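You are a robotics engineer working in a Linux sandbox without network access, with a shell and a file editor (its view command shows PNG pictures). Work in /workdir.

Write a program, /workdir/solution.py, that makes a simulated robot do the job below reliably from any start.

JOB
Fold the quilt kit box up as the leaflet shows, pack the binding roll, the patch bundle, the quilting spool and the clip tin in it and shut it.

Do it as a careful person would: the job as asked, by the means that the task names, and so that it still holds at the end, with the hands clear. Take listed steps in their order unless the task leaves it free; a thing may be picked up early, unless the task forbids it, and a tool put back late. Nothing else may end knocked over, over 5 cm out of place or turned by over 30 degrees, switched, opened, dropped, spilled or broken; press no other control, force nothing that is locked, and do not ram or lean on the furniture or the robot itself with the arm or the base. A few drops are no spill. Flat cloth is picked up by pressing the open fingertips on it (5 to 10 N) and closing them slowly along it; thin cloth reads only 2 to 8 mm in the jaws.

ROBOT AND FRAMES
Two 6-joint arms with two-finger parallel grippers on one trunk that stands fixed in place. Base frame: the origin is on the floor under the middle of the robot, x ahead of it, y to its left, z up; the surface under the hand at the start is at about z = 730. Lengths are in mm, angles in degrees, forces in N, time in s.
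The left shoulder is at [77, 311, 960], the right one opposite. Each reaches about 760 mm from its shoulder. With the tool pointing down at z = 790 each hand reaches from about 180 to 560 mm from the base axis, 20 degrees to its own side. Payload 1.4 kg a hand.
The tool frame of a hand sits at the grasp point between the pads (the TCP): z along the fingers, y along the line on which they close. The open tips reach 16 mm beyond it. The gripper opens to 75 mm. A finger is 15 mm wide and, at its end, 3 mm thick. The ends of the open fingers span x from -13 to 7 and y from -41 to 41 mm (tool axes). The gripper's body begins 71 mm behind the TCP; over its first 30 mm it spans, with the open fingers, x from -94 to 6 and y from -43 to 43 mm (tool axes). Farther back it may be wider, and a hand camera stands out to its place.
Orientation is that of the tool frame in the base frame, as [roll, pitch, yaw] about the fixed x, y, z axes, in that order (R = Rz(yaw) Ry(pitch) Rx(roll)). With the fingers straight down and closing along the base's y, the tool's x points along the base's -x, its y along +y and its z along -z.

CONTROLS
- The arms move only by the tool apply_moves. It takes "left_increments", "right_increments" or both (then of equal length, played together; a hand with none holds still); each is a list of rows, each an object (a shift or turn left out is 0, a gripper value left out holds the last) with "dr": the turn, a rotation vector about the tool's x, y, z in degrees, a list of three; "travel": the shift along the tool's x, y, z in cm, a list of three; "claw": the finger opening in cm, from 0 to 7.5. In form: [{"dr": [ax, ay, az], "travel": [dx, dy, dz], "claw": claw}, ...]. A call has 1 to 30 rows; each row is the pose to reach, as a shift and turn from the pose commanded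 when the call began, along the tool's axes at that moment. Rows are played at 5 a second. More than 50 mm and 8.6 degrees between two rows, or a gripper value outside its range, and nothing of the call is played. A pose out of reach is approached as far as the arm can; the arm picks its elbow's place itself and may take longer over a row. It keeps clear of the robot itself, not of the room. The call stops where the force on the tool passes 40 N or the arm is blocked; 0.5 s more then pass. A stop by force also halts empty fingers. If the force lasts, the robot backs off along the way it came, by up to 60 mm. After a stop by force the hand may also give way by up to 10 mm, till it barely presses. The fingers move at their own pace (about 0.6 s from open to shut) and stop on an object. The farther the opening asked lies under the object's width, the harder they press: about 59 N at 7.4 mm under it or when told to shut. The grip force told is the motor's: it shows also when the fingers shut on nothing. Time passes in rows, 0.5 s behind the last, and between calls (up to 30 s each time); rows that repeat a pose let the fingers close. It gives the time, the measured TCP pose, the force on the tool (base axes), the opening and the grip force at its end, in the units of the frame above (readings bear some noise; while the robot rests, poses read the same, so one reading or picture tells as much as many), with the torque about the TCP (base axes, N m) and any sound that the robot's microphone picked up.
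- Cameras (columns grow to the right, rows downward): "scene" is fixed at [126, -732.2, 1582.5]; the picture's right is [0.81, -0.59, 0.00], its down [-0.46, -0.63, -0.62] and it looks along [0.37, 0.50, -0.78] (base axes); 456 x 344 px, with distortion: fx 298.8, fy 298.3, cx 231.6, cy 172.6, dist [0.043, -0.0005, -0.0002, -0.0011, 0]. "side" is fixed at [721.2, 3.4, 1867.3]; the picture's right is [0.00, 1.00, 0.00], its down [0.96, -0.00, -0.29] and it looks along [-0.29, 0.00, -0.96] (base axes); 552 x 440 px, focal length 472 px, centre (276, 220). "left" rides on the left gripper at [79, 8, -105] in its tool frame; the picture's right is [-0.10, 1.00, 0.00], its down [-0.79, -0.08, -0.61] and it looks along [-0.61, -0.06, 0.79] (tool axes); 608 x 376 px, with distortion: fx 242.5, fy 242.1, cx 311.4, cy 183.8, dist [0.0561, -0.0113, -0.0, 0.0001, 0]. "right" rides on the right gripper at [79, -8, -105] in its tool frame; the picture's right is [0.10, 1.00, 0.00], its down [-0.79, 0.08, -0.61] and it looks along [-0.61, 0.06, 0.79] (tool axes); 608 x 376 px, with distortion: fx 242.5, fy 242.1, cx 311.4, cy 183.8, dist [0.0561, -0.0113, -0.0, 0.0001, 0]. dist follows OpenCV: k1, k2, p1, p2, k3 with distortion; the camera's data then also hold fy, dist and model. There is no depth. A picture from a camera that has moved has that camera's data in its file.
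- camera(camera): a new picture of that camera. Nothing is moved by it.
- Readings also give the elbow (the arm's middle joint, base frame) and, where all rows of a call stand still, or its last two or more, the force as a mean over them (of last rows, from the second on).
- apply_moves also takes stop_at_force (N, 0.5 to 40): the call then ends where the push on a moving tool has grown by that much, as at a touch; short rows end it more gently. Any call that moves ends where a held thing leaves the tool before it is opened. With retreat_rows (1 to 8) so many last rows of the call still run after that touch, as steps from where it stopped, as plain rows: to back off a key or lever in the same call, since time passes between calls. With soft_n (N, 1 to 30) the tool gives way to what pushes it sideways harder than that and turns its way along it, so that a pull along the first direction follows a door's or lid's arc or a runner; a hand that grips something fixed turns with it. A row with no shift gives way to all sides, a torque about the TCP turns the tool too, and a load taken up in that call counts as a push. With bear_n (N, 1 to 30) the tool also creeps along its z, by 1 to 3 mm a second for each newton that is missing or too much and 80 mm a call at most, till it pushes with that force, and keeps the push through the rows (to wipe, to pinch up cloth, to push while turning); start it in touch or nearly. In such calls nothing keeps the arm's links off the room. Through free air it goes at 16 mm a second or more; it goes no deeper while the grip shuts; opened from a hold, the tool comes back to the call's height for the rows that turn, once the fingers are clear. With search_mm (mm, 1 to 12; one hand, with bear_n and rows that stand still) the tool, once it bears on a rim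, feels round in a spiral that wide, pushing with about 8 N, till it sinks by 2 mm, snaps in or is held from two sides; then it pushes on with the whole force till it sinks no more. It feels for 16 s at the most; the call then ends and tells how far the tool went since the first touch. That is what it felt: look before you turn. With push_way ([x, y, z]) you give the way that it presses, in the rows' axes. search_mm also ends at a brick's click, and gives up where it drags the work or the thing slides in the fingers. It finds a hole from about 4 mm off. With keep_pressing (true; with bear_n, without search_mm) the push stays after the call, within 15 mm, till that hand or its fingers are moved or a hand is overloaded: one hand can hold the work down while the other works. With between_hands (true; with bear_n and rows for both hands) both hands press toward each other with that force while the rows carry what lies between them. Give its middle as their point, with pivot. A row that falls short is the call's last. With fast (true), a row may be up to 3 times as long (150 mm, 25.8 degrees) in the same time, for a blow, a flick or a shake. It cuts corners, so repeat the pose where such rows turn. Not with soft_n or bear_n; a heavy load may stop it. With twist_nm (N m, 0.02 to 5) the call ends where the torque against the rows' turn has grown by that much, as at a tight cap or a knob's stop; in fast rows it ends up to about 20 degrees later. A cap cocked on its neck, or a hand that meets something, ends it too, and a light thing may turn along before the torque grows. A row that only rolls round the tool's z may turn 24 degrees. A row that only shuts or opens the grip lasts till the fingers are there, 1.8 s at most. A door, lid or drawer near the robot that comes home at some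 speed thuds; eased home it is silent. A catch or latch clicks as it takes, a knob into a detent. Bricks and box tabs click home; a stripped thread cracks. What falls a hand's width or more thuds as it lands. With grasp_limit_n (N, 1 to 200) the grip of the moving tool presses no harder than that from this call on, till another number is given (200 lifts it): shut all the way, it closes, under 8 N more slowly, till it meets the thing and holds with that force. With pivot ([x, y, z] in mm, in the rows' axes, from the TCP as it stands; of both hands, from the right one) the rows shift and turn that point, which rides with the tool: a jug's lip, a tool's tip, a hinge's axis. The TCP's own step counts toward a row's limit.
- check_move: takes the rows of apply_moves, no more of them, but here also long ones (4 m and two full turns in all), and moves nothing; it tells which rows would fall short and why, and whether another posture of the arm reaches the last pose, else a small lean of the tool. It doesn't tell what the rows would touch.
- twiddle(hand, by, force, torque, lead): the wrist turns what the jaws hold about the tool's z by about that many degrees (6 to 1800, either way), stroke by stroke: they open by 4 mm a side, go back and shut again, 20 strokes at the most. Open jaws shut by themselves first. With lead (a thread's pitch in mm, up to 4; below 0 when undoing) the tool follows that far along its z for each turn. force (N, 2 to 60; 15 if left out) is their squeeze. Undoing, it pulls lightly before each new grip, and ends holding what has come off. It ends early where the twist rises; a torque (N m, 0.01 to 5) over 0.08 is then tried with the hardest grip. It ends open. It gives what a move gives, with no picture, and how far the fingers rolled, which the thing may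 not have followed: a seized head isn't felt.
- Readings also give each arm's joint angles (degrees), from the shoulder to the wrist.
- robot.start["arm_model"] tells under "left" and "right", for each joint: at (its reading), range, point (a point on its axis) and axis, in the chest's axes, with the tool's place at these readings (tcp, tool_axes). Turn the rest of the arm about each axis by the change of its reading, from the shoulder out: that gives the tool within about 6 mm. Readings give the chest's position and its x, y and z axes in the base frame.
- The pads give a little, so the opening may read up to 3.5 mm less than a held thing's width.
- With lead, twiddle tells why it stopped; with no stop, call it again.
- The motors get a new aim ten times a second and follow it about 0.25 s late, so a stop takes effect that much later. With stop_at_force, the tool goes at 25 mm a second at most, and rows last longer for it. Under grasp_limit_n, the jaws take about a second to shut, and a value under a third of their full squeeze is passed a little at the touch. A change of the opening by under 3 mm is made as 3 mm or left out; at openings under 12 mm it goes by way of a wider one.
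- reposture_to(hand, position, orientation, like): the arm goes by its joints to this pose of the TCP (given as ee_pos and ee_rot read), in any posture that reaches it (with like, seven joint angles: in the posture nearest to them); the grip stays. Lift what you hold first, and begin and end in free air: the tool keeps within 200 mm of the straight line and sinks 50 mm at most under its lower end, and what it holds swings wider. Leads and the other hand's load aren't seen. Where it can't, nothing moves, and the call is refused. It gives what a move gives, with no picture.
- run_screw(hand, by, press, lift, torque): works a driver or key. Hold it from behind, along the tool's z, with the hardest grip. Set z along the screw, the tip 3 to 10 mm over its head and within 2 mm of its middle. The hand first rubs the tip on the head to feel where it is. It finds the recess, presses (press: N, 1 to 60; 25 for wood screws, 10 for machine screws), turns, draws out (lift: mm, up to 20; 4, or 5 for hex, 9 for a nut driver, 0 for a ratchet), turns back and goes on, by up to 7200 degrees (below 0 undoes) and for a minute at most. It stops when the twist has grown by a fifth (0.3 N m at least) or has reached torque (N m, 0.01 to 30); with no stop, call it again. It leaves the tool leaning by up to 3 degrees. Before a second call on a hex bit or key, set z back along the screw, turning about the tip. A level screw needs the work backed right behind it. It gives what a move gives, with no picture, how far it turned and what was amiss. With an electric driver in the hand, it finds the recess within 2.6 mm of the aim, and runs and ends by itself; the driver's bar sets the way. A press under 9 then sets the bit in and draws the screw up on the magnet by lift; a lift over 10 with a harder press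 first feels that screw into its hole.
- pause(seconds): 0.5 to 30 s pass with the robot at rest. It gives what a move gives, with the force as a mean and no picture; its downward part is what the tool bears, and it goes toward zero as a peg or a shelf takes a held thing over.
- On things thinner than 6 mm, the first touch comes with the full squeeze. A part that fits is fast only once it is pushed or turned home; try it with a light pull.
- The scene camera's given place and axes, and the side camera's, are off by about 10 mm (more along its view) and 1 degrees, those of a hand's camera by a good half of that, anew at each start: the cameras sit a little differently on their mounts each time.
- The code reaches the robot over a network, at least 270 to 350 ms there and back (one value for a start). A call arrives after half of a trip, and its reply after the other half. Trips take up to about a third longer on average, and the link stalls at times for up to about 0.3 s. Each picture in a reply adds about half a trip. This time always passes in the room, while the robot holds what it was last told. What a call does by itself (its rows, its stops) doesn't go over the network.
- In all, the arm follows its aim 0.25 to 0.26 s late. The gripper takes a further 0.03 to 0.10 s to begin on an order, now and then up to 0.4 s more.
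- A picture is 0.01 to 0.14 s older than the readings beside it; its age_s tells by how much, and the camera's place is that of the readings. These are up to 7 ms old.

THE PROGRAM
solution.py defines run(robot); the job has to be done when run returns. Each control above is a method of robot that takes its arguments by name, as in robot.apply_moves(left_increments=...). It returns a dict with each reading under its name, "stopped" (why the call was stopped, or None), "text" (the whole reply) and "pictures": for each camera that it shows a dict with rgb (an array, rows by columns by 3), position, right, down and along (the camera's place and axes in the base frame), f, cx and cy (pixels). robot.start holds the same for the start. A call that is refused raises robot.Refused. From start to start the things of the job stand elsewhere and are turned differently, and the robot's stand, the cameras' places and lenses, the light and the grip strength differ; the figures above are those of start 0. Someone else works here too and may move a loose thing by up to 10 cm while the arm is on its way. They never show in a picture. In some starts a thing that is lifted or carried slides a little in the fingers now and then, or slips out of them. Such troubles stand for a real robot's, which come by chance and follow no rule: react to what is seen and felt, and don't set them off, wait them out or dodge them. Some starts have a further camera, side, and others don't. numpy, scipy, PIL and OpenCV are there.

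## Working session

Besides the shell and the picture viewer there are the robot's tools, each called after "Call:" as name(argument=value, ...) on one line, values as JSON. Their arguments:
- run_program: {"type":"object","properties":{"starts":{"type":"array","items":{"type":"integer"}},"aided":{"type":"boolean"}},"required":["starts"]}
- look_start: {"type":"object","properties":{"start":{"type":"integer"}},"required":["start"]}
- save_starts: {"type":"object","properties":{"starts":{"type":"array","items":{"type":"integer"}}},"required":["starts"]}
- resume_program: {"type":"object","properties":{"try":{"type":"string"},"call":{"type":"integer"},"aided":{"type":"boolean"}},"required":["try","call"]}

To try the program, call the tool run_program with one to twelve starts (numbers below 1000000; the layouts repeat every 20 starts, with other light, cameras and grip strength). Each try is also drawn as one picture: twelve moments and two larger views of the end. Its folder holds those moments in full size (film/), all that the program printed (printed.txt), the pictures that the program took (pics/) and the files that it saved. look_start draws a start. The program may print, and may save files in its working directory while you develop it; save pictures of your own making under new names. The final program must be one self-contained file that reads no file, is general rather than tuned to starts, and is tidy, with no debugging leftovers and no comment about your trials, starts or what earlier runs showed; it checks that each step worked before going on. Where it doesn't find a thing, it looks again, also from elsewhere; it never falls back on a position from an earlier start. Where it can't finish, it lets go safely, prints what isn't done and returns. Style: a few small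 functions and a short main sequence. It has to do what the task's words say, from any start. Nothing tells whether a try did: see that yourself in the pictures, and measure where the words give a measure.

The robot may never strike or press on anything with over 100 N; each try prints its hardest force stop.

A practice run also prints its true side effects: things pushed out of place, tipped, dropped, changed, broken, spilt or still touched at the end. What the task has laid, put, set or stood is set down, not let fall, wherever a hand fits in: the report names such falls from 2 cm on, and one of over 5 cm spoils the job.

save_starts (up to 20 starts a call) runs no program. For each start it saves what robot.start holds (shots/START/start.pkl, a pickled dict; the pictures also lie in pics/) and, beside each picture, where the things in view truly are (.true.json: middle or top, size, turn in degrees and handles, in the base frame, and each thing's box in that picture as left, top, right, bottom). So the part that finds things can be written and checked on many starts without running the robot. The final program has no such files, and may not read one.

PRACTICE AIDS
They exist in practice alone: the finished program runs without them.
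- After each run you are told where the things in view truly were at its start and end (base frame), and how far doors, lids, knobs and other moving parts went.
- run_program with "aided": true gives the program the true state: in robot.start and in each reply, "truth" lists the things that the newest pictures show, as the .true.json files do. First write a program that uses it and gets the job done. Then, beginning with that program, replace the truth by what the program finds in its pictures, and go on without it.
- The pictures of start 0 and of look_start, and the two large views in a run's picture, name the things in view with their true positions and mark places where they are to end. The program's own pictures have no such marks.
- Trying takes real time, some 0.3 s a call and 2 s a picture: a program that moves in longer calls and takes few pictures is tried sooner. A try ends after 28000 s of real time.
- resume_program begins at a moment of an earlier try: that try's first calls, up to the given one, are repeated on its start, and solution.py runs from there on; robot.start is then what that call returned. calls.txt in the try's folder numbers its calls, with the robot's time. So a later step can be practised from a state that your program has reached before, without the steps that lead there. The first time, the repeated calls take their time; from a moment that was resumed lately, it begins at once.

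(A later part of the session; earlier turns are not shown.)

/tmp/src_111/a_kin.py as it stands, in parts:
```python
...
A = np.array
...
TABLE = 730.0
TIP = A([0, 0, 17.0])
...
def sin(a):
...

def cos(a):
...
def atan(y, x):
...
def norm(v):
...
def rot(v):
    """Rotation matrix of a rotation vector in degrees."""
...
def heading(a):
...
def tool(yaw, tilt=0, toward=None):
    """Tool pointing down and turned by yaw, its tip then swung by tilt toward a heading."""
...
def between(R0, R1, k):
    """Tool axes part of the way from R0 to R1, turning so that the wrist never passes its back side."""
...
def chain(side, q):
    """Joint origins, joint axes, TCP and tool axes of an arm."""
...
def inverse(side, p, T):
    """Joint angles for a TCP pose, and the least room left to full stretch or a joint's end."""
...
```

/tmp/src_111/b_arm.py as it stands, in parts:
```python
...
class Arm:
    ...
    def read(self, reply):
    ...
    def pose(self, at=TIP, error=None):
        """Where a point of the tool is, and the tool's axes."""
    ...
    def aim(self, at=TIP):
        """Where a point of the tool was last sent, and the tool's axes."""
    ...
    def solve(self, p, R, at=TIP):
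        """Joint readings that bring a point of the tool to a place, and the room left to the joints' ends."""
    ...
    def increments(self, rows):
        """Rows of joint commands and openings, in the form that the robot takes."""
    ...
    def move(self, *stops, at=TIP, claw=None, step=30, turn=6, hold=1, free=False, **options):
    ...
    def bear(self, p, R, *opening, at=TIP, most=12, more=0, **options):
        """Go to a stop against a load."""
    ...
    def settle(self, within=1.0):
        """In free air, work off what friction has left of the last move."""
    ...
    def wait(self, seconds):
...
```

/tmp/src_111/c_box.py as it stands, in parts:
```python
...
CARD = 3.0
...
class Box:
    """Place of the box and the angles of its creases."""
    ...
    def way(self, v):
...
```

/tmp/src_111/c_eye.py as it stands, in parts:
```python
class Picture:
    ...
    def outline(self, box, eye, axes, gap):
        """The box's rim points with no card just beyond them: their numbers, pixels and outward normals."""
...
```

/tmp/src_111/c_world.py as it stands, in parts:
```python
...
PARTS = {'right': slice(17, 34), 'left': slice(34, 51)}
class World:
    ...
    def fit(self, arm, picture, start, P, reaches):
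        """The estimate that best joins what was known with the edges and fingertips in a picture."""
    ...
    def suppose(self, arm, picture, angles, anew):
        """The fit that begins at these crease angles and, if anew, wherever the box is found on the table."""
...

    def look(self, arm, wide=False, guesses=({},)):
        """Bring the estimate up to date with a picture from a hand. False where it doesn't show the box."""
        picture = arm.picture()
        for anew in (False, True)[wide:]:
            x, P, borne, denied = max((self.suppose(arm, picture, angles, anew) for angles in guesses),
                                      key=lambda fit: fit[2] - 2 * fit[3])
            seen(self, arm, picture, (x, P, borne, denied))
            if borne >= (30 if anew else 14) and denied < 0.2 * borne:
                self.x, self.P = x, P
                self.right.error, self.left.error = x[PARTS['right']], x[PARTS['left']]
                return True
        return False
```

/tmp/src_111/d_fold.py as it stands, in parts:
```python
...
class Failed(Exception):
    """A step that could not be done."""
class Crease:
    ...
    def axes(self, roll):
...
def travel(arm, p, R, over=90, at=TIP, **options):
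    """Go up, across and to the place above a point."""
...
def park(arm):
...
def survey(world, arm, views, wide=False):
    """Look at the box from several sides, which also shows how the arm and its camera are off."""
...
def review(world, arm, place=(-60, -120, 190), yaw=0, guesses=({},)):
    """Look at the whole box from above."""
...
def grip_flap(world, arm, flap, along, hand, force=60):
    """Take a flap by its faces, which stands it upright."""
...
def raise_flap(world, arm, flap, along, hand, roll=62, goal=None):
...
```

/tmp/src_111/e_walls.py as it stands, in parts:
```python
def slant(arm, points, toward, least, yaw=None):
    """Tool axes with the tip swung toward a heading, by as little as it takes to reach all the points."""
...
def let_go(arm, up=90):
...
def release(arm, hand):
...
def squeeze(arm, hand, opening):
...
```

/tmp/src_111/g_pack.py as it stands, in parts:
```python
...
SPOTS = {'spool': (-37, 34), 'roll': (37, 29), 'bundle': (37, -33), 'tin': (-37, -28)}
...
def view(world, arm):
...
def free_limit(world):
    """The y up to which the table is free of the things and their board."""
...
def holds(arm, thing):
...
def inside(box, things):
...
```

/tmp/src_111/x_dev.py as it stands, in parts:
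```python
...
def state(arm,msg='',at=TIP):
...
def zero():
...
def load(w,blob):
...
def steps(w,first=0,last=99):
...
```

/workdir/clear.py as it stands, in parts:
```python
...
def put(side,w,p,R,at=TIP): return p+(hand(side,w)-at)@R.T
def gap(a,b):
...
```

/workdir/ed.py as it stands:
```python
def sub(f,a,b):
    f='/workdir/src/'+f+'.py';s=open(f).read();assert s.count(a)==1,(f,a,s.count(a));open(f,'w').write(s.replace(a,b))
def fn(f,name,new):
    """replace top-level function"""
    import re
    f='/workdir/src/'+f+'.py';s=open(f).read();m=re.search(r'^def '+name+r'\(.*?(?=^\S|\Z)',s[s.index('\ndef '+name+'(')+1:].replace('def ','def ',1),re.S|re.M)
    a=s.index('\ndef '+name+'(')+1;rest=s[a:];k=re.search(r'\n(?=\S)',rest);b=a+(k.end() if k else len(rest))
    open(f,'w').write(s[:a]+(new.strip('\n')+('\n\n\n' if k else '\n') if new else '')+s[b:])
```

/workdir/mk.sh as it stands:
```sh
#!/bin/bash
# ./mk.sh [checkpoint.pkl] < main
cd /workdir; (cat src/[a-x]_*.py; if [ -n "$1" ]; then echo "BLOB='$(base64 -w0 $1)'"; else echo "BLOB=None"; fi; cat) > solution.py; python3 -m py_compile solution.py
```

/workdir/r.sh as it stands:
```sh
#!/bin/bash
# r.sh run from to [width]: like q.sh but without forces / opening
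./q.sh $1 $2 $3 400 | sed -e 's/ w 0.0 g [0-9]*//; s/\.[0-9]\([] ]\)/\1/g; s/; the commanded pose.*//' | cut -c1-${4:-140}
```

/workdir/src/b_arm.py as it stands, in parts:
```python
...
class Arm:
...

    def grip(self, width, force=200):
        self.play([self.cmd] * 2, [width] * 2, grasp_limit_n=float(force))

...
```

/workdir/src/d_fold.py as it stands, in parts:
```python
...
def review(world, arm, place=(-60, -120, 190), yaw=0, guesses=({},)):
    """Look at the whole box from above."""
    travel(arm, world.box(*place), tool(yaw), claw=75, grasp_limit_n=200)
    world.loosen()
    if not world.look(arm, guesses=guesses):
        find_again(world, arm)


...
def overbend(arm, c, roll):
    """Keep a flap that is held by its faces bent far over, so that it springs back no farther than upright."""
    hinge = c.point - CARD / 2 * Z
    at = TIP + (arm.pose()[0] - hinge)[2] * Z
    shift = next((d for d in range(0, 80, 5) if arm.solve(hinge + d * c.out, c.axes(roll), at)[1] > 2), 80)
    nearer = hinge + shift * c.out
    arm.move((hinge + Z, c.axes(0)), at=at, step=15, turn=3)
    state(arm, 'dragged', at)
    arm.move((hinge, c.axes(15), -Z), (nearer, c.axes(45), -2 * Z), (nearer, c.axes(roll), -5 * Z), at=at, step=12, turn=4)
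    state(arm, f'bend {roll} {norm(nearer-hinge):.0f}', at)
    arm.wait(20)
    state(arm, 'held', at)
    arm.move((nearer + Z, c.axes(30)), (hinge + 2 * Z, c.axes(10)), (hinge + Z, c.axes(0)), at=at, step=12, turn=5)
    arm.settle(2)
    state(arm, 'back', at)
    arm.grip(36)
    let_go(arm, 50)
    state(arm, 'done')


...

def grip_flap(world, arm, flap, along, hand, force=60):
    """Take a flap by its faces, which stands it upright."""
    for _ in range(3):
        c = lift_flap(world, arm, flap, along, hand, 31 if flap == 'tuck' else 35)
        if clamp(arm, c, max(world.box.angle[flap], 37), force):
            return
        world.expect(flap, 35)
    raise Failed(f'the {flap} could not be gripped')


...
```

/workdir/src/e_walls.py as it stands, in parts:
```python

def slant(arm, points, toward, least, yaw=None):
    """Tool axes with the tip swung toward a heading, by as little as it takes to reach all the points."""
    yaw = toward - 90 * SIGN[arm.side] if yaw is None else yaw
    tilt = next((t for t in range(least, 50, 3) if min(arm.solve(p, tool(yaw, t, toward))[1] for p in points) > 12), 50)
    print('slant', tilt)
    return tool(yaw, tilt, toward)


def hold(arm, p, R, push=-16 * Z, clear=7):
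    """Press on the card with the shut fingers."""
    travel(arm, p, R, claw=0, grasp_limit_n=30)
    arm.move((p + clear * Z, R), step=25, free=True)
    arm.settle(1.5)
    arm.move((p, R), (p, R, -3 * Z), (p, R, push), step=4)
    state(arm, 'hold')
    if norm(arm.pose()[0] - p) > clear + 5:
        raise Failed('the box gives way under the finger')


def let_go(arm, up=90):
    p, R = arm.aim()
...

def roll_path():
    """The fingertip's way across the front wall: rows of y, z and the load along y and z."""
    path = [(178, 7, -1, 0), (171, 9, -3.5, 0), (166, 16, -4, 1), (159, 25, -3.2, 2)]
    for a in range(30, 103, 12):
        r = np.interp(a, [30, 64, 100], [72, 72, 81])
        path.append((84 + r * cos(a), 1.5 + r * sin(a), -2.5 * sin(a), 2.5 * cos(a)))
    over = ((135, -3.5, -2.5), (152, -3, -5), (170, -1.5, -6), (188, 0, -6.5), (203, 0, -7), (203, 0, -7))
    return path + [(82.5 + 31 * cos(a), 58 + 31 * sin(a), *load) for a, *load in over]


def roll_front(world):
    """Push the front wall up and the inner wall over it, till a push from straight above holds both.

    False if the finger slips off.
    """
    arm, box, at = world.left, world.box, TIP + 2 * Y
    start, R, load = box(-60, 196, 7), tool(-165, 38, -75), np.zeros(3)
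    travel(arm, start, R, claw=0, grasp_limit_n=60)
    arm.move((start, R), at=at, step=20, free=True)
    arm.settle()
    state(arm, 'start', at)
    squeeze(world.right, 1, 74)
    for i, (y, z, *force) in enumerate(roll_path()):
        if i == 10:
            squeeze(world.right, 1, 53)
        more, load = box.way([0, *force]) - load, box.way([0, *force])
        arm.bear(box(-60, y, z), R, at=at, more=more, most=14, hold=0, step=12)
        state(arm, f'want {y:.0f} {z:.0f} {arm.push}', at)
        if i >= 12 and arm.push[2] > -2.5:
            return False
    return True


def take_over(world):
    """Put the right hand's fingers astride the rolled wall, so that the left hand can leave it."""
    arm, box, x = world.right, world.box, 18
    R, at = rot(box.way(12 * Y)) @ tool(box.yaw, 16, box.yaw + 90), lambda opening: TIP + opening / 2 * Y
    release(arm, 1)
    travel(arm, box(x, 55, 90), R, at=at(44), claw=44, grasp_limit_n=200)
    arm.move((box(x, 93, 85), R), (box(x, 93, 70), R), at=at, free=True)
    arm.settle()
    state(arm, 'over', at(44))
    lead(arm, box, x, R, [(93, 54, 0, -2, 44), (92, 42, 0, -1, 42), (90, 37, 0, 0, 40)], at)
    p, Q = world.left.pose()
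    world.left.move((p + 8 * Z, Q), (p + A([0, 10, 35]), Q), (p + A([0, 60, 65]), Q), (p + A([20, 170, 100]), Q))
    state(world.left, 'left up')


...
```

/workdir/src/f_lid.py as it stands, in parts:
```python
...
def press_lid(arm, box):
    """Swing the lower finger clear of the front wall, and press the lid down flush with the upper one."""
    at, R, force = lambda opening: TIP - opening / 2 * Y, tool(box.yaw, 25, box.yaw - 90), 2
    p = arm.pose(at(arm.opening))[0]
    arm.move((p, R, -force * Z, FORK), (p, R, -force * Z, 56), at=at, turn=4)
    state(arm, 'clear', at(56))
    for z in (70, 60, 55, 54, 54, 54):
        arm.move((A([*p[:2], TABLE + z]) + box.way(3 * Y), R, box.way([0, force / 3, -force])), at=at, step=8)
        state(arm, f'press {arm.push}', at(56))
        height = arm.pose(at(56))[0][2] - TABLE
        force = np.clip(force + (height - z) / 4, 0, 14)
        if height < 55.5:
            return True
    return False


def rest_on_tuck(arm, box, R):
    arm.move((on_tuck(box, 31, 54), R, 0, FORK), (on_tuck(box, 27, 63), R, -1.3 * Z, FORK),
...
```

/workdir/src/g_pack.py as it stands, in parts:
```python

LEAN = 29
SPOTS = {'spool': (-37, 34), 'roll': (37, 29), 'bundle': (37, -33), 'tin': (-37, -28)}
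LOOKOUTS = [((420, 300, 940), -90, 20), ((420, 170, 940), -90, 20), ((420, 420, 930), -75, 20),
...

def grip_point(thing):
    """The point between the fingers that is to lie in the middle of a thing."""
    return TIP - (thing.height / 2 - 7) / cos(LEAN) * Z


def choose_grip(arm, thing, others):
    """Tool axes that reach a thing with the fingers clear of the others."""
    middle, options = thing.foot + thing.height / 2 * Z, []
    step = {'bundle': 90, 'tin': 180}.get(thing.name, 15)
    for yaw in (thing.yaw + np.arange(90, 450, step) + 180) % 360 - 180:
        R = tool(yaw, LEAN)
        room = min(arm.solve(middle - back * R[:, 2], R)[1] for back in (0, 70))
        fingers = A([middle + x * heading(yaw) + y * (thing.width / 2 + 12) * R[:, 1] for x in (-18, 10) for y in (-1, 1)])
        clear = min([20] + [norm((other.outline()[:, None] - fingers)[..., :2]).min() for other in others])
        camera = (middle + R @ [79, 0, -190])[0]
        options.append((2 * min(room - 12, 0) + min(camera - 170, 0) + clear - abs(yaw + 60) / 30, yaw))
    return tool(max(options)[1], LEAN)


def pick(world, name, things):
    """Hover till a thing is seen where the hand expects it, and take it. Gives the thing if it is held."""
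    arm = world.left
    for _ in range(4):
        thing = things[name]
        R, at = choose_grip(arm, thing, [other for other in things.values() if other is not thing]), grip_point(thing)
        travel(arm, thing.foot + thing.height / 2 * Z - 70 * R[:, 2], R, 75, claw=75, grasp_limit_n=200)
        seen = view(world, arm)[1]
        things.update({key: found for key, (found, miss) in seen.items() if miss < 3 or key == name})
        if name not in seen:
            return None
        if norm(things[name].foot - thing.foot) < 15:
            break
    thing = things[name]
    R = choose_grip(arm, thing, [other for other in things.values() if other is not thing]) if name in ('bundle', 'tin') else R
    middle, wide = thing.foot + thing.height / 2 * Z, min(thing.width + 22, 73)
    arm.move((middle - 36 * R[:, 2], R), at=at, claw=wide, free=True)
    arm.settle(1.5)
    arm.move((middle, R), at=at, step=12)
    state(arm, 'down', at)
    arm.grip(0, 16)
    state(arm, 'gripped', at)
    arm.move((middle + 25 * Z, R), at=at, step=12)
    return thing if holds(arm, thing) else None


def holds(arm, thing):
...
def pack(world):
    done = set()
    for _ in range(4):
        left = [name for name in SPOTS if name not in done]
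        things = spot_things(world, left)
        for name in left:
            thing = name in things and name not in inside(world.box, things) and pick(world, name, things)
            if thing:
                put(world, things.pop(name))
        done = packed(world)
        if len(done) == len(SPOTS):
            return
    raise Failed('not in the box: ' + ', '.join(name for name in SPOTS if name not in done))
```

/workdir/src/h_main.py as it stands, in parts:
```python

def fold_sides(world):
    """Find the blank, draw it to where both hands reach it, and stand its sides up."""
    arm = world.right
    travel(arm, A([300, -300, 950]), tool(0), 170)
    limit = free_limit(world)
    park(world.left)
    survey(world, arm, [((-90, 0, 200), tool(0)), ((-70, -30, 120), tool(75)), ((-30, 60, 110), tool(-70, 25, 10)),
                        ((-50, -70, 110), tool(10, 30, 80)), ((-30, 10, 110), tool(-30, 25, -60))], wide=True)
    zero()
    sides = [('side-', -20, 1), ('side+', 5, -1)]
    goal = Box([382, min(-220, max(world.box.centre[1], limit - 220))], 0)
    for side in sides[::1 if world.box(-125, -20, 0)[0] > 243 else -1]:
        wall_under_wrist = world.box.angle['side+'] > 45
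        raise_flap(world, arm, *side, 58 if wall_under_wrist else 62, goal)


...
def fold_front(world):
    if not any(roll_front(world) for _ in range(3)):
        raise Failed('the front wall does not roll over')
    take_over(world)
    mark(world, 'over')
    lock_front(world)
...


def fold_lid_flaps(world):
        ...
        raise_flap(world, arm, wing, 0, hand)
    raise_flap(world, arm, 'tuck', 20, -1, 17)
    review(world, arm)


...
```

```bash
cd /workdir && ls shots/11/pics shots/4/pics shots/1/pics | tr '\n' ' '; cat > t.py <<'E'
import cv2,json,numpy as np,glob
ims=[]
for s in (11,4,1):
    n='side' if glob.glob(f'shots/{s}/pics/*side.png') else 'scene'
    f=glob.glob(f'shots/{s}/pics/*{n}.png')[0];im=cv2.imread(f);c=json.load(open(f[:-4]+'.json'))
    R=np.array([c['right'],c['down'],c['along']]);p=np.array(c['position']);im=cv2.resize(im,None,fx=2,fy=2)
    def px(v): d=R@(np.array(v)-p);return (int(2*(c['cx']+c['f']*d[0]/d[2])),int(2*(c['cy']+c['f']*d[1]/d[2])))
    for x in (400,500,600):
        cv2.line(im,px([x,-500,730]),px([x,100,730]),(0,0,255),1);cv2.putText(im,str(x),px([x,-500,730]),0,.5,(0,255,255))
    u,v=px([500,-220,760]);ims.append(cv2.getRectSubPix(im,(440,400),(u,v)))
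cv2.imwrite('m.jpg',np.hstack(ims))
E
python3 t.py
```

```text
shots/1/pics: 000_left.json 000_left.png 000_left.true.json 000_right.json 000_right.png 000_right.true.json 000_scene.json 000_scene.png 000_scene.true.json 000_side.json 000_side.png 000_side.true.json  shots/11/pics: 000_left.json 000_left.png 000_left.true.json 000_right.json 000_right.png 000_right.true.json 000_scene.json 000_scene.png 000_scene.true.json 000_side.json 000_side.png 000_side.true.json  shots/4/pics: 000_left.json 000_left.png 000_left.true.json 000_right.json 000_right.png 000_right.true.json 000_scene.json 000_scene.png 000_scene.true.json 000_side.json 000_side.png 000_side.true.json 
```

View /workdir/m.jpg

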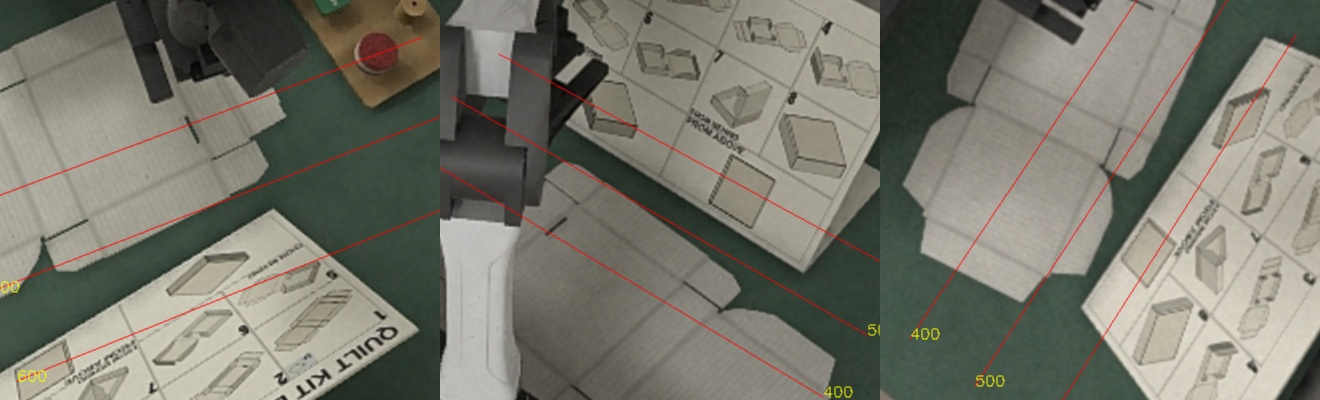

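```bash
cd /workdir && cat > t.py <<'E'
exec(open('clear.py').read())
import pickle,json
np.set_printoptions(precision=0,suppress=True,linewidth=170)
for r in ('111_start11','111_start4','111_start1','111_start0','111_start2'):
  L=pickle.load(open(f'runs/{r}/log.pkl','rb'))
  for e in L[:135]:
    q=np.delete(A(e['o']['right_joint angles']),2);P,ax,p,R=chain('right',q)
    if R[0,2]<-0.78:
        T={t['name'][14:] or 'box':t for t in e['o'].get('truth',[]) if t['name'].startswith('quilt kit')}
        print(r,q,'j4',P[3]-[0,0,730],'wr',P[4]-[0,0,730],'tcp',p-[0,0,730],round(atan(-R[0,2],-R[2,2])),A(e['o']['right_force']),A(e['o']['right_torque'])*1000,{k:(A(T[k]['centre'])-[0,0,730],T[k].get('now')) for k in('left side','right side') if k in T},[l[-12:] for l in e['o']['text'].split('\n') if 'leant' in l])
E
python3 t.py | sed -e 's/array//g; s/\. */ /g; s/  */ /g'; ls runs/111_start11/film; sed -n '109,111p' runs/111_start11/calls.txt; ls runs/111_start1/film; sed -n '134,136p' runs/111_start1/calls.txt
```

```text
111_start11 [ 7 62 86 90 85 -87 ] j4 [ 491 -249 180 ] wr [ 428 -256 141 ] tcp [ 288 -303 53 ] 58 [-8 0 14 ] [-260 60 80 ] {'left side': (([ 447 , -285 , 26 ]), 89 0), 'right side': (([ 278 , -282 , 42 ]), 137 2)} [', up to 19 N']
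111_start4 [ 17 62 84 87 76 -80 ] j4 [ 480 -172 182 ] wr [ 423 -189 138 ] tcp [ 287 -231 41 ] 55 [-9 -1 14 ] [ 160 -200 -490 ] {'left side': (([ 453 , -214 , 26 ]), 89 8), 'right side': (([ 285 , -213 , 40 ]), 137 2)} [', up to 18 N']
111_start1 [ 17 65 85 85 78 -78 ] j4 [ 476 -176 161 ] wr [ 418 -193 118 ] tcp [ 281 -241 26 ] 56 [-7 -2 9 ] [ -70 -760 80 ] {'left side': (([ 436 , -220 , 26 ]), 102 2), 'right side': (([ 275 , -219 , 17 ]), 141 8)} ['g, up to 6 N']
111_start0 [ 17 66 90 87 76 -79 ] j4 [ 458 -175 141 ] wr [ 395 -195 107 ] tcp [ 247 -243 35 ] 63 [-5 -1 13 ] [ 20 -1020 150 ] {'left side': (([ 422 , -222 , 2 ]), 0 6), 'right side': (([ 230 , -221 , 16 ]), 144 7)} []
111_start2 [ 15 67 87 87 78 -84 ] j4 [ 468 -188 137 ] wr [ 405 -205 102 ] tcp [ 259 -253 25 ] 62 [-7 -1 12 ] [ 240 -1370 20 ] {'left side': (([ 443 , -232 , 2 ]), 1 0), 'right side': (([ 252 , -231 , 16 ]), 145 7)} []
00_0s.png
01_28s.png
02_51s.png
03_80s.png
04_106s.png
05_152s.png
06_191s.png
07_247s.png
08_302s.png
09_377s.png
10_464s.png
11_553s.png
109 226.2 s apply_moves
110 246.9 s pause
111 250.4 s apply_moves
00_0s.png
01_48s.png
02_98s.png
03_158s.png
04_264s.png
05_421s.png
06_539s.png
07_676s.png
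08_855s.png
09_1053s.png
10_1239s.png
11_1376s.png
134 285.7 s apply_moves
135 306.6 s pause
136 310.3 s apply_moves
```

```bash
cd /workdir
grep -l check_move runs/*/calls.txt | head; grep -rh "check" --include=*.py . | grep -v "^solution" | head -5; grep -h -i "fall short\|all rows\|would" runs/00*/printed.txt runs/01*/printed.txt 2>/dev/null | cut -c1-300 | head -5; cat src/c_eye.py | sed -n 60,108p; cat > t.py <<'E'
exec(open('clear.py').read())
np.set_printoptions(precision=0,suppress=True,linewidth=170)
for y0 in(-220,-290):
  for yaw,tw in((-165,-75),(-168,-82),(-160,-80)):
    print(y0,yaw,tw,[ (inverse('left',A([382-55,y0+y,730+z])-tool(yaw,t,tw)@TIP,tool(yaw,t,tw))[1]).round() for y,z,t in((196,90,38),(196,7,38),(111,63,45),(61,77,52),(54,46,36))])
b=Box([382,-220],0)
for t in(38,30,24):
  L=put('left',40,b(-55,54,46),tool(-165,t,-82),TIP+22*Y)
  R=rot(12*Y)@tool(0,16,90)
  print(t,[gap(L,put('right',44,b(18,y,z),R,TIP+22*Y)) for y,z in((55,90),(93,85),(93,54),(90,37))])
for y0 in(-115,-160):
  for s in((-37,34),(37,29),(37,-33),(-37,-28)):
    print(y0,s,next(t for t in range(0,50) if min(inverse('left',A([365+s[0],y0+s[1],z])-tool(-90,t)@TIP,tool(-90,t))[1] for z in(740,810))>8))
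E
python3 t.py
```

```text
runs/002_start10/calls.txt
runs/030_start16/calls.txt
runs/034_start16/calls.txt
runs/061_start16/calls.txt
runs/062_start16/calls.txt
    print(robot.check_move(right_increments=[dict(travel=[-40,0,0])])['text'])
        r=robot.check_move(right_increments=[{'dr':unrot(R0.T@T).tolist(),'travel':(R0.T@(p+[70,0,0]-T@TIP-p0)/10).tolist()},{'dr':unrot(R0.T@T).tolist(),'travel':(R0.T@(p-T@TIP-p0)/10).tolist()}])['text']
    t=arm.robot.check_move(**{arm.side+'_increments':[{'dr':unrot(R0.T@R).tolist(),'travel':(R0.T@(p-p0)/10).tolist()}]})['text']
            t=w.robot.check_move(left_increments=[l,l],right_increments=[row(R,b(30,-20,45),Q,at),row(R,b(30,140,45),Q,at)])['text']
            o=robot.check_move(**{arm.side+'_increments':rows});out.append((arm.side,T,P[0],P[-1],o['text']))
right hand would fall short: row 1 (row 1: joint 4 at its end (1 is at the shoulder); short by 332.0 mm and 0.0 degrees; no clear posture reaches the last pose from here)
35 right ['right hand out of reach, approached as far as the arm can: row 11 (row 11: the arm would meet the other arm; short by 5.0 mm and 5.0 degrees)']
1 right ["right hand out of reach, approached as far as the arm can: row 18 (row 18: the arm would meet the robot's body; short by 7.0 mm and 5.0 degrees)"]
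9 right ["right hand out of reach, approached as far as the arm can: row 3 (row 3: the arm would meet the robot's body; short by 12.0 mm and 1.0 degrees)"]
13 right ["right hand out of reach, approached as far as the arm can: row 1 (row 1: the arm would meet the robot's body; short by 20.0 mm and 2.0 degrees)"]

    def search(self, box, eye, axes, turns):
        """The place and turn, out of all on the table, at which the box's outline covers most card."""
        corner, cell = box.centre[:2] - 520, 4
        grid = np.dstack([*np.mgrid[:260, :260] * cell + corner[:, None, None], np.full((260, 260), TABLE + CARD)])
        seen = self.kinds(self.pixels(grid, eye, axes)).astype('f4')
        best = -np.inf, None
        for turn in turns:
            shape = np.zeros((200, 200), 'u1')
            for name, (R, p) in Box(box.centre, box.yaw + turn, list(box.angle.values())).frames().items():
                points = p + np.c_[SHAPES[name], SHAPES[name][:, 0] * 0] @ R.T
                points += (points - eye) * (points[:, 2:] - TABLE - CARD) / (eye[2] - points[:, 2:])
                cv2.fillPoly(shape, [np.round((points - box.centre)[:, 1::-1] / cell + 100).astype('i4')], 1)
            wide = cv2.dilate(shape, np.ones((9, 9), 'u1'))
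            band = wide - cv2.erode(shape, np.ones((9, 9), 'u1'))
            score = cv2.matchTemplate(np.pad(seen, 25), (2.0 * shape - 1).astype('f4') * band, cv2.TM_CCORR)
            at = A(np.unravel_index(score.argmax(), score.shape))
            best = max(best, (score.max(), [*(corner + (at + 75) * cell), box.yaw + turn]))
        return best[1]

    def fingertip(self, pixel):
        """The end of the dark finger that points up near a pixel, where it shows against the card."""
        u, v = np.round(pixel).astype(int)
        red = self.rgb[v - 45:v + 45, u - 40:u + 41, 0]
        finger = np.percentile(red[-8:], 10)
        count, labels, stats, _ = cv2.connectedComponentsWithStats((red < 1.45 * finger + 8).astype('u1'), connectivity=4)
        label = np.bincount(labels[-1], minlength=count + 1)[1:].argmax() + 1
        top = stats[min(label, count - 1), cv2.CC_STAT_TOP]
        columns = np.flatnonzero(labels[top] == label)
        if not (6 < top < 75 and 0 < len(columns) < 7 and 8 < columns.mean() < 72):
            return None
        left = int(columns.mean()) - 7
        patch = red[top - 5:top + 6, left:left + 16]
        ground = np.median(patch[:3])
        if patch[:3].min() < max(0.85 * ground, 2.2 * finger) or patch[:, [0, -1]].min() < 0.75 * ground:
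            return None
        dark = ((ground - patch) / (ground - finger)).clip(0, 1)
        dark[dark < 0.15] = 0
        if not dark[4:9].any():
            return None
        middle = dark[4:9].sum(0) @ np.arange(16) / dark[4:9].sum()
        height = dark[:, int(middle):int(middle) + 2].max(1).sum()
        return A([u - 40 + left + middle, v - 45 + top + 5.5 - height])

    def fingertips(self, opening):
        """The ends of the wide open fingers in the tool's frame, each with its pixel."""
        ends = [A([5.6, way * 39.6, 16]) for way in (-1, 1) if opening > 74.4]
        pairs = [(end, self.fingertip(self.pixels(end, self.lens, self.axes))) for end in ends]
        return [pair for pair in pairs if pair[1] is not None]
-220 -165 -75 [np.float64(7.0), np.float64(7.0), np.float64(15.0), np.float64(19.0), np.float64(18.0)]
-220 -168 -82 [np.float64(3.0), np.float64(3.0), np.float64(12.0), np.float64(17.0), np.float64(14.0)]
-220 -160 -80 [np.float64(12.0), np.float64(12.0), np.float64(20.0), np.float64(24.0), np.float64(22.0)]
-290 -165 -75 [np.float64(13.0), np.float64(13.0), np.float64(19.0), np.float64(22.0), np.float64(21.0)]
-290 -168 -82 [np.float64(10.0), np.float64(10.0), np.float64(16.0), np.float64(20.0), np.float64(18.0)]
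-290 -160 -80 [np.float64(18.0), np.float64(18.0), np.float64(24.0), np.float64(28.0), np.float64(26.0)]
38 [(65, [394, -163, 823]), (44, [405, -125, 867]), (46, [409, -125, 856]), (54, [412, -131, 850])]
30 [(63, [394, -163, 823]), (31, [407, -125, 875]), (36, [411, -127, 864]), (41, [323, -170, 896])]
24 [(57, [407, -163, 884]), (20, [408, -124, 883]), (28, [412, -129, 871]), (30, [323, -170, 896])]
-115 (-37, 34) 0
-115 (37, 29) 10
-115 (37, -33) 23
-115 (-37, -28) 11
-160 (-37, 34) 7
-160 (37, 29) 20
-160 (37, -33) 33
-160 (-37, -28) 20
```

```bash
cd /workdir && python3 - <<'E'
from ed import *
sub('b_arm','''    def grip(self, width''','''    def reaches(self, *stops, at=TIP):
        """Whether the robot lets a point of the tool go through these stops."""
        rows = [(self.solve(p, R, at)[0], None) for p, R in stops]
        return 'would fall short' not in self.robot.check_move(**self.increments(rows))['text']

    def grip(self, width''')
s=open('src/c_world.py').read()
a=s.index("        for anew in (False, True)")
s=s[:a]+'''        x, P, borne, denied = max((self.suppose(arm, picture, angles, anew) for angles in guesses),
                                  key=lambda fit: fit[2] - 2 * fit[3])
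        seen(self, arm, picture, (x, P, borne, denied))
        if borne < (60 if anew else 14) or denied > 0.2 * borne:
            return False
        self.x, self.P = x, P
        self.right.error, self.left.error = x[PARTS['right']], x[PARTS['left']]
        return True
'''
s=s.replace("def look(self, arm, wide=False,","def look(self, arm, anew=False,")
open('src/c_world.py','w').write(s)
fn('d_fold','survey','''
def survey(world, arm, views):
    """Look at the box from several sides, which also shows how the arm and its camera are off."""
    for place, R in views:
        travel(arm, in_reach(world.box(*place)), R, 110, claw=75)
        if not world.look(arm):
            find_again(world, arm)
''')
fn('d_fold','find_again','''
def in_reach(p):
    return np.clip(p, [290, -480, TABLE], [440, 480, TABLE + 300])


def find_again(world, arm):
    """Search the table for the box, from one high place after another."""
    for x, y, yaw in {'right': ((-90, 0, 0), (-60, -110, 0), (-40, 70, -30)), 'left': ((-70, 170, -45), (-20, 200, -80))}[arm.side]:
        travel(arm, in_reach(world.box(x, y, 200)), tool(yaw), claw=75, grasp_limit_n=200)
        if world.look(arm, anew=True):
            return
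    raise Failed('the box is not to be seen')
''')
fn('d_fold','clamp','''
def clamp(arm, c, angle):
    """Shut on a half raised flap, rising so that its edge stays put on the pad."""
    deep, root = c.width * sin(angle) - 5, c.point - 2 * c.out + 4 * Z
    wide, R = c.width * cos(angle) + 17, c.axes(0)
    arm.move((root + 8 * Z, R, 0, wide), at=c.inner_tip, step=20, free=True)
    arm.settle()
    arm.move((root, R, 0, wide), (root, R, 0, wide - 15),
             *[(root + (c.width * sin(a) - deep - 4) * Z, R, -Z, deep * cos(a) / sin(a))
               for a in np.linspace(angle + 6, atan(deep, 12), 6)], at=c.inner_tip, grasp_limit_n=60)
    arm.move((root + (c.width - deep - 4) * Z, R, -Z), claw=0, step=3, hold=4)
    state(arm, f'clamp {angle:.0f}')
    return 1 < arm.opening < 6
''')
sub('d_fold',"def grip_flap(world, arm, flap, along, hand, force=60):","def grip_flap(world, arm, flap, along, hand):")
sub('d_fold',", 37), force):",", 37)):")
fn('e_walls','hold','''
def hold(arm, p, R, push=-16 * Z, clear=7):
    """Press on the card with the shut fingers, lightly till it is known to bear them."""
    travel(arm, p, R, claw=0, grasp_limit_n=30)
    arm.move((p + clear * Z, R), step=25, free=True)
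    arm.settle(1.5)
    for stops in ([(p, R), (p, R, -3 * Z), (p, R, -7 * Z)], [(p, R, push)]):
        arm.move(*stops, step=4)
        state(arm, 'hold')
        if norm(arm.pose()[0] - p) > 12:
            raise Failed('the box gives way under the finger')
''')
fn('e_walls','roll_path','''
def roll_path():
    """The upper fingertip's way over the front wall: rows of y, z, the hand's tilt, its opening and the load along y and z."""
    path = [(178, 7, 38, 0, -1, 0), (171, 9, 38, 0, -3.5, 0), (166, 16, 38, 0, -4, 1), (157, 24, 38, 0, -3.2, 2)]
    for a, r, tilt, opening in ((30, 68, 38, 0), (42, 67, 38, 0), (54, 66, 42, 20), (66, 66, 46, 42), (78, 68, 50, 42),
                                (90, 72, 52, 42), (99, 75, 52, 42)):
        path.append((84 + r * cos(a), 1.5 + r * sin(a), tilt, opening, -2.8 * sin(a), 2.3 * cos(a)))
    return path + [(61, 76, 52, 42, -4, -1.5), (56, 71, 47, 44, -4.5, -3.5), (53, 63, 41, 44, -3.5, -5.5),
                   (53, 54, 37, 42, -1.5, -6.5), (54, 46, 35, 40, 0, -7), (54, 46, 35, 40, 0, -7)]
''')
fn('e_walls','roll_front','''
def roll_front(world):
    """Push the front wall up, and keep it so with one finger while the other folds the inner wall over it.

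    False if that finger slips off.
    """
    arm, box, at = world.left, world.box, lambda opening: TIP + (opening / 2 + 2) * Y
    start, R, load = box(-56, 196, 7), tool(-165, 38, -78), np.zeros(3)
    travel(arm, start, R, claw=0, grasp_limit_n=200)
    arm.move((start, R), at=at, step=20, free=True)
    arm.settle()
    state(arm, 'start', at(0))
    squeeze(world.right, 1, 74)
    for i, (y, z, tilt, opening, *force) in enumerate(roll_path()):
        if i == 10:
            squeeze(world.right, 1, 53)
        more, load = box.way([0, *force]) - load, box.way([0, *force])
        arm.bear(box(-56, y, z), tool(-165, tilt, -78), opening, at=at, more=more, most=14, hold=0, step=12)
        state(arm, f'want {y:.0f} {z:.0f} {arm.push}', at(arm.opening))
        if i > 12 and arm.push[2] > -2.5:
            return False
    return True
''')
sub('e_walls',"""    world.left.move((p + 8 * Z, Q), (p + A([0, 10, 35]), Q), (p + A([0, 60, 65]), Q), (p + A([20, 170, 100]), Q))
""","""    if arm.pose(at(arm.opening))[0][2] > TABLE + 49:
        raise Failed('the rolled wall is not between the fingers')
    world.left.move((p + A([0, 3, 8]), Q), (p + A([0, 15, 35]), Q), (p + A([0, 60, 70]), Q), (p + A([20, 170, 110]), Q))
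""")
fn('h_main','fold_sides','''
def make_room(world, arm):
    """Slide the blank away from the robot till the hand gets at its near side."""
    for _ in range(4):
        lack = 246 - world.box(-125, -20, 0)[0]
        if lack < 2:
            return
        p, R = world.box(20, -70, CARD), tool(80)
        hold(arm, p, R, -9 * Z)
        for part in np.linspace(0, lack, int(lack / 15) + 3)[1:]:
            arm.move((p + part * X, R, A([3, 0, -9])), step=6)
            state(arm, f'slide {part:.0f}')
        let_go(arm)
        world.x[:2] += lack, 0
        review(world, arm)


def fold_sides(world):
    """Find the blank, draw it to where both hands reach it, and stand its sides up."""
    arm = world.right
    travel(arm, A([300, -300, 950]), tool(0), 170)
    limit = free_limit(world)
    park(world.left)
    find_again(world, arm)
    survey(world, arm, [((-70, -30, 120), tool(75)), ((-30, 60, 110), tool(-70, 25, 10)),
                        ((-50, -70, 110), tool(10, 30, 80)), ((-30, 10, 110), tool(-30, 25, -60))])
    zero()
    make_room(world, arm)
    y = min(-220, max(world.box.centre[1], limit - 220))
    raise_flap(world, arm, 'side-', -20, 1, goal=Box([368, y], 0))
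    raise_flap(world, arm, 'side+', 5, -1, goal=Box([382, y], 0))
''')
sub('h_main',"'tuck', 20, -1, 17)","'tuck', 20, -1, 8)")
sub('d_fold',"""    arm.move((hinge, c.axes(15), -Z), (nearer, c.axes(45), -2 * Z), (nearer""","""    arm.move((hinge, c.axes(0.25 * roll), -Z), (nearer, c.axes(0.73 * roll), -2 * Z), (nearer""")
sub('d_fold',"(nearer + Z, c.axes(30)), (hinge + 2 * Z, c.axes(10))","(nearer + Z, c.axes(roll / 2)), (hinge + 2 * Z, c.axes(roll / 6))")
sub('f_lid',"""        if height < 55.5:
            return True
""","""        if height < 55.5:
            arm.move((A([*p[:2], TABLE + 51]) + box.way(3 * Y), R, box.way([0, 1.5, -4])), at=at)
            arm.wait(25)
            state(arm, 'down', at(56))
            return True
""")
fn('g_pack','grip_point','''
def grip_point(thing, lean):
    """The point between the fingers that is to lie in the middle of a thing."""
    return TIP - (thing.height / 2 - 4 - lean / 10) / cos(lean) * Z
''')
fn('g_pack','choose_grip','''
def choose_grip(arm, thing, things):
    """The turn and lean of a hand that reaches a thing with its fingers clear of the others."""
    middle, options = thing.foot + thing.height / 2 * Z, []
    others = [other.outline() for other in things.values() if other.name != thing.name]
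    for yaw in (thing.yaw + np.arange(90, 450, {'bundle': 90, 'tin': 180}.get(thing.name, 15)) + 180) % 360 - 180:
        for lean in (22, 31, 12, 2):
            R = tool(yaw, lean)
            room = min(arm.solve(middle - back * R[:, 2], R)[1] for back in (0, 70))
            fingers = A([middle + x * heading(yaw) + y * (thing.width / 2 + 12) * R[:, 1] for x in (-18, 14) for y in (-1, 1)])
            clear = min([20] + [norm((other[:, None] - fingers)[..., :2]).min() for other in others])
            nearest = min((middle + R @ part)[0] for part in ([100, 0, -140], [-90, 0, -100]))
            options.append((2 * min(room - 12, 0) + min(nearest - 205, 0) + clear - abs(yaw + 60) / 30 - abs(lean - 22) / 2, yaw, lean))
    for _, yaw, lean in sorted(options, reverse=True)[:8]:
        R = tool(yaw, lean)
        if arm.reaches((arm.aim()[0] + 20 * Z, between(arm.aim()[1], R, 0.5)), (middle - 70 * R[:, 2], R), (thing.foot, R)):
            return yaw, lean
        print('no grip', yaw, lean)
    return max(options)[1:]
''')
fn('g_pack','pick','''
def pick(world, name, things):
    """Hover till a thing is seen where the hand expects it, and take it. Gives the hand's lean if it is held."""
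    arm = world.left
    for _ in range(4):
        thing = things[name]
        R = tool(*choose_grip(arm, thing, things))
        travel(arm, thing.foot + thing.height / 2 * Z - 70 * R[:, 2], R, 75, claw=75, grasp_limit_n=200)
        seen = view(world, arm)[1]
        things.update({key: found for key, (found, miss) in seen.items() if miss < 3 or key == name})
        if name not in seen:
            return None
        if norm(things[name].foot - thing.foot) < 15:
            break
    thing = things[name]
    yaw, lean = choose_grip(arm, thing, things)
    R, at, middle = tool(yaw, lean), grip_point(thing, lean), thing.foot + thing.height / 2 * Z
    arm.move((middle - 70 * R[:, 2], R), (middle - 36 * R[:, 2], R), at=at, claw=min(thing.width + 22, 73), free=True)
    arm.settle(1.5)
    if arm.move((middle, R), at=at, step=12):
        state(arm, f'down {yaw:.0f} {lean}', at)
        arm.grip(0, 16)
    arm.move((middle + 25 * Z, R), at=at, step=12)
    state(arm, 'gripped', at)
    return lean if holds(arm, thing) else None
''')
fn('g_pack','put','''
def put(world, thing, lean):
    """Set a thing, which was taken with this lean of the hand, down on its spot in the box."""
    arm, box, at = world.left, world.box, grip_point(thing, lean)
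    middle = box(*SPOTS[thing.name], CARD + thing.height / 2)
    R = slant(arm, [middle, middle + 65 * Z], box.yaw - 90, lean, box.yaw - 90, room=4)
    travel(arm, middle, R, 72 + thing.height / 2, at)
    if not holds(arm, thing):
        return
    arm.move((middle + 14 * Z, R), at=at, step=20, free=True)
    arm.settle(1.5)
    arm.move((middle, R), (middle, R, -3 * Z), at=at, step=4)
    state(arm, 'set', at)
    arm.move((arm.pose(at)[0], R), at=at)
    arm.grip(thing.width + 14)
    let_go(arm, 80)
''')
sub('g_pack',"""            thing = name in things and name not in inside(world.box, things) and pick(world, name, things)
            if thing:
                put(world, things.pop(name))
""","""            lean = name in things and name not in inside(world.box, things) and pick(world, name, things)
            if lean:
                put(world, things.pop(name), lean)
""")
sub('g_pack',"LEAN = 29\n","")
sub('g_pack',"SPOTS = {'spool': (-37, 34), 'roll': (37, 29), 'bundle': (37, -33), 'tin': (-37, -28)}","SPOTS = {'spool': (35, -30), 'roll': (-37, -32), 'bundle': (37, 30), 'tin': (-38, 29)}")
sub('e_walls',"def slant(arm, points, toward, least, yaw=None):","def slant(arm, points, toward, least, yaw=None, room=12):")
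sub('e_walls',"for p in points) > 12), 50)","for p in points) > room), 50)")
E
grep -n "wide=True\|, True)" src/*.py; ./r.sh 111_start1 440 463 | grep 'bend\|held\|clamp'; ./mk.sh runs/111_start5/ck_3.pkl <<'E'
def main(w): steps(w,3,3)
E
```

```text
453 clamp 37 r [-19 -290 25] F [6 -4 -0] w 5 g 6 tuck=79 d [-5 11 1 ] 
455 bend 17 0 r [-21 -291 1] F [2 1 1] w 2 g 53 tuck=107 d [-8 6 1] 
456 held r [-21 -291 1] F [1 2 0] w 2 g 53 d [-8 6 1] 
```

Call:
resume_program(try="111_start5", call=241, aided=true)

```text
start 5: the program ran to its end; ended at 546 s after 43 calls; force stops 1, the hardest at 40 N; side effects: kit box inner is still touched; kit box left side is still touched; picture: runs/112_start5/film.png
truly, at the start (base frame, mm): quilt kit box middle [393.0, -274.0, 731.0], turned 164.0 degrees; binding roll middle [449.0, 57.0, 753.0], turned 119.0 degrees; quilt kit box inside top [392.0, -276.0, 733.0], turned 164.0 degrees; patch bundle middle [310.0, 54.0, 749.0], turned 123.0 degrees; quilting spool middle [391.0, 108.0, 755.0], turned 119.0 degrees; clip tin middle [362.0, 3.0, 747.0], turned 116.0 degrees; quilt kit box right side middle [279.0, -242.0, 731.0], turned to 0.0 degrees (shut 90.0, open 0.0); quilt kit box right front ear middle [308.0, -137.0, 731.0], turned to -0.0 degrees (shut 90.0, open 0.0); quilt kit box right back ear middle [250.0, -347.0, 731.0], turned to 0.0 degrees (shut 90.0, open 0.0); quilt kit box front wall middle [422.0, -169.0, 731.0], turned to -0.0 degrees (shut 90.0, open 0.0); quilt kit box back wall middle [363.0, -380.0, 731.0], turned to -0.0 degrees (shut 90.0, open 0.0); quilt kit box wall top middle [430.0, -142.0, 731.0], turned to -0.0 degrees (shut 90.0, open 0.0); quilt kit box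 inner wall middle [437.0, -115.0, 731.0], turned to -0.0 degrees (shut 90.0, open 0.0); quilt kit box left side middle [507.0, -306.0, 731.0], turned to 0.0 degrees (shut 90.0, open 0.0); quilt kit box right lid wing middle [230.0, -454.0, 731.0], turned to 0.0 degrees (shut 90.0, open 0.0); quilt kit box left front ear middle [537.0, -200.0, 731.0], turned to -0.0 degrees (shut 90.0, open 0.0)
truly, at the end (base frame, mm): quilt kit box middle [353.0, -210.0, 731.0], turned -176.0 degrees; binding roll middle [449.0, 57.0, 753.0], turned 119.0 degrees; quilt kit box inside top [353.0, -212.0, 733.0], turned -176.0 degrees; patch bundle middle [310.0, 54.0, 749.0], turned 123.0 degrees; quilting spool middle [391.0, 108.0, 755.0], turned 119.0 degrees; clip tin middle [362.0, 3.0, 747.0], turned 116.0 degrees; quilt kit box right front ear middle [283.0, -133.0, 757.0], turned to 87.8 degrees (shut 90.0, open 0.0); quilt kit box right side middle [259.0, -217.0, 757.0], turned to 88.6 degrees (shut 90.0, open 0.0); quilt kit box left side middle [447.0, -203.0, 757.0], turned to 88.6 degrees (shut 90.0, open 0.0); quilt kit box left front ear middle [412.0, -124.0, 757.0], turned to 88.9 degrees (shut 90.0, open 0.0); quilt kit box front wall middle [346.0, -104.0, 744.0], turned to 30.6 degrees (shut 90.0, open 0.0); quilt kit box inner wall middle [345.0, -100.0, 772.0], turned to 119.3 degrees (shut 90.0, open 0.0); quilt kit box wall top middle [344.0, -80.0, 759.0], turned to 4.5 degrees (shut 90.0, open 0.0); quilt kit box left back ear middle [428.0, -296.0, 757.0], turned to 68.6 degrees (shut 90.0, open 0.0); quilt kit box right back ear middle [292.0, -304.0, 757.0], turned to 72.0 degrees (shut 90.0, open 0.0); quilt kit box back wall middle [361.0, -319.0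, 731.0], turned to 0.0 degrees (shut 90.0, open 0.0)
truly, parts that move: quilt kit box right side turns from 90 (shut) to 0 (open) degrees: 0 at the start, 0 to 149.5 on the way, 88.6 at the end; quilt kit box right front ear turns from 90 (shut) to 0 (open) degrees: -0 at the start, -33.9 to 171 on the way, 87.8 at the end; quilt kit box right back ear turns from 90 (shut) to 0 (open) degrees: 0 at the start, -34.4 to 142.2 on the way, 72 at the end; quilt kit box front wall turns from 90 (shut) to 0 (open) degrees: -0 at the start, -0.4 to 90.5 on the way, 30.6 at the end; quilt kit box back wall turns from 90 (shut) to 0 (open) degrees: -0 at the start, -0.1 to 0.4 on the way, 0 at the end; quilt kit box wall top turns from 90 (shut) to 0 (open) degrees: -0 at the start, -0.2 to 11.3 on the way, 4.5 at the end; quilt kit box inner wall turns from 90 (shut) to 0 (open) degrees: -0 at the start, -0 to 135.8 on the way, 119.3 at the end; quilt kit box left side turns from 90 (shut) to 0 (open) degrees: 0 at the start, 0 to 151.7 on the way, 88.6 at the end
FAILED the box gives way under the finger
```

```bash
cd /workdir && ./r.sh 112_start5 251 292
```

```text
251 want 134 46 [-1 -3 1 ] l [-54 144 36 ] F [2 6 -5] front=12 d [3 0 0] 
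252 want 123 55 [-1 -4 1] l [-59 130 44] F [5 2 1] w 19 g 0 front=19 top=11 inner=68 d [1 -3 2] 
253 want 111 62 [-1 -3 0] l [-57 98 75] F [2 2 3] w 41 g 0 front=50 top=9 inner=61 d [1 -3 2] 
254 want 98 68 [-1 -2 -0] l [-58 89 78] F [1 3 4] w 41 g 0 front=56 d [1 -3 2] 
255 want 84 74 [-0 -3 -2 ] l [-58 80 79] F [-2 8 5] w 41 g 0 front=63 d [1 -3 2] 
257 want 72 76 [-0 -3 -2] l [-57 69 79] F [-2 8 4] w 41 g 0 front=71 d [2 -3 2] 
258 want 61 76 [-0 -4 -3] l [-57 57 79] F [-2 8 5] w 41 g 1 front=84 top=6 inner=56 d [2 -3 2] 
259 want 56 71 [-1 -1 -4] l [-57 47 75] F [-2 8 6] w 45 g 2 front=90 inner=58 fe-=90 d [2 -3 2] 
260 want 53 63 [-1 1 -5] l [-56 44 67] F [-2 6 7] w 45 g 2 top=10 inner=72 d [2 -3 2] 
261 want 53 54 [-2 4 -5] l [-56 51 52] F [-3 5 8] w 42 g 2 front=84 inner=106 fe-=89 d [2 -3 2] 
262 want 54 46 [-2 7 -4] l [-56 55 40 ] F [-1 1 9] w 40 g 3 front=90 inner=133 side-=88 d [2 -3 2] 
263 want 54 46 [-3 8 -3 ] l [-56 55 39] F [-1 1 6] w 40 g 3 d [2 -3 2] 
269 over r [18 93 70 ] F [-6 1 1] w 44 g 0 inner=136 side+=88 d [-2 22 1 ] 
270 want 93 54 [0 0 -1] r [16 92 51] F [1 1 3] w 44 g 0 d [-2 22 1 ] 
271 want 92 42 [0 0 -2] r [19 90 42] F [-2 -1 5] w 41 g 0 d [-2 22 1 ] 
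272 want 90 37 [-0 0 -4] r [19 89 41] F [0 -1 6] w 41 g 0 d [-2 22 1 ] 
273 left up l [-37 240 139 ] F [3 -5 -1] w 39 g 0 top=7 inner=134 d [-2 28 3] 
MARK over 273
274 want 86 24 [0 0 -2] r [16 84 17] F [-8 -2 2] w 32 g 0 front=54 top=1 inner=92 d [-2 42 3] 
275 want 86 22 [0 0 -0] r [19 86 18] F [-8 -3 1] w 27 g 0 front=52 inner=81 d [-2 42 3] 
276 want 86 22 [0 0 1] r [17 85 18] F [-6 -2 1] w 20 g 0 d [-2 42 3] 
277 want 86 22 [0 0 2] r [14 86 22] F [-6 -2 -0] w 13 g 0 d [-2 42 3] 
278 shut r [14 80 22 ] F [-6 -2 0] d [-2 42 3] 
284 hold l [-66 80 25] F [2 -1 4] front=31 top=4 inner=119 d [-10 55 3] 
FAILED the box gives way under the finger
```

```bash
cd /workdir && python3 - <<'E'
from ed import *
fn('e_walls','roll_path','''
# The upper fingertip's way over the front wall: y, z, the hand's tilt, its opening, and the load along y and z.
ROLL = [(178, 7, 38, 0, -1, 0), (171, 9, 38, 0, -3.5, 0), (166, 16, 38, 0, -4, 1), (157, 24, 38, 0, -3.2, 2),
        (143, 35, 38, 0, -1.4, 2), (134, 46, 38, 0, -1.9, 1.7), (123, 55, 42, 20, -2.3, 0.7), (111, 62, 46, 42, -2.5, -0.8),
        (98, 68, 50, 42, -2.7, -0.8), (84, 73, 52, 42, -2.8, -0.6), (72, 75, 52, 42, -3, -0.6), (61, 75, 52, 42, -4, -1.5),
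        (55, 70, 47, 44, -3.5, -4), (52, 62, 41, 44, -2.5, -6), (52, 53, 37, 43, -2, -6.5), (53, 46, 35, 41, -2, -6.5),
        (53, 46, 35, 41, -2, -6.5)]
''')
sub('e_walls',"enumerate(roll_path())","enumerate(ROLL)")
sub('e_walls',"""            return False
    return True
""","""            return False
    arm.move((arm.pose(at(41))[0], arm.aim()[1], -3 * Z), at=at(41))
    state(arm, 'eased', at(41))
    return True
""")
sub('e_walls',"if i > 12 and arm.push[2] > -2.5:","if i in (13, 14) and arm.push[2] > -2.5:")
sub('e_walls',"""    arm, box, x = world.right, world.box, 18
    R, at = rot(box.way(12 * Y)) @ tool(box.yaw, 16, box.yaw + 90), lambda opening: TIP + opening / 2 * Y
    release(arm, 1)
""","""    arm, before, x = world.right, world.left.pose()[0], 18
    release(arm, 1)
    world.left.wait(0.5)
    world.x[:2] += (world.left.pose()[0] - before)[:2]
    box = world.box
    R, at = rot(box.way(12 * Y)) @ tool(box.yaw, 16, box.yaw + 90), lambda opening: TIP + opening / 2 * Y
""")
E
./mk.sh runs/111_start5/ck_3.pkl <<'E'
def main(w): steps(w,3,3)
E
```

```text
(no output)
```

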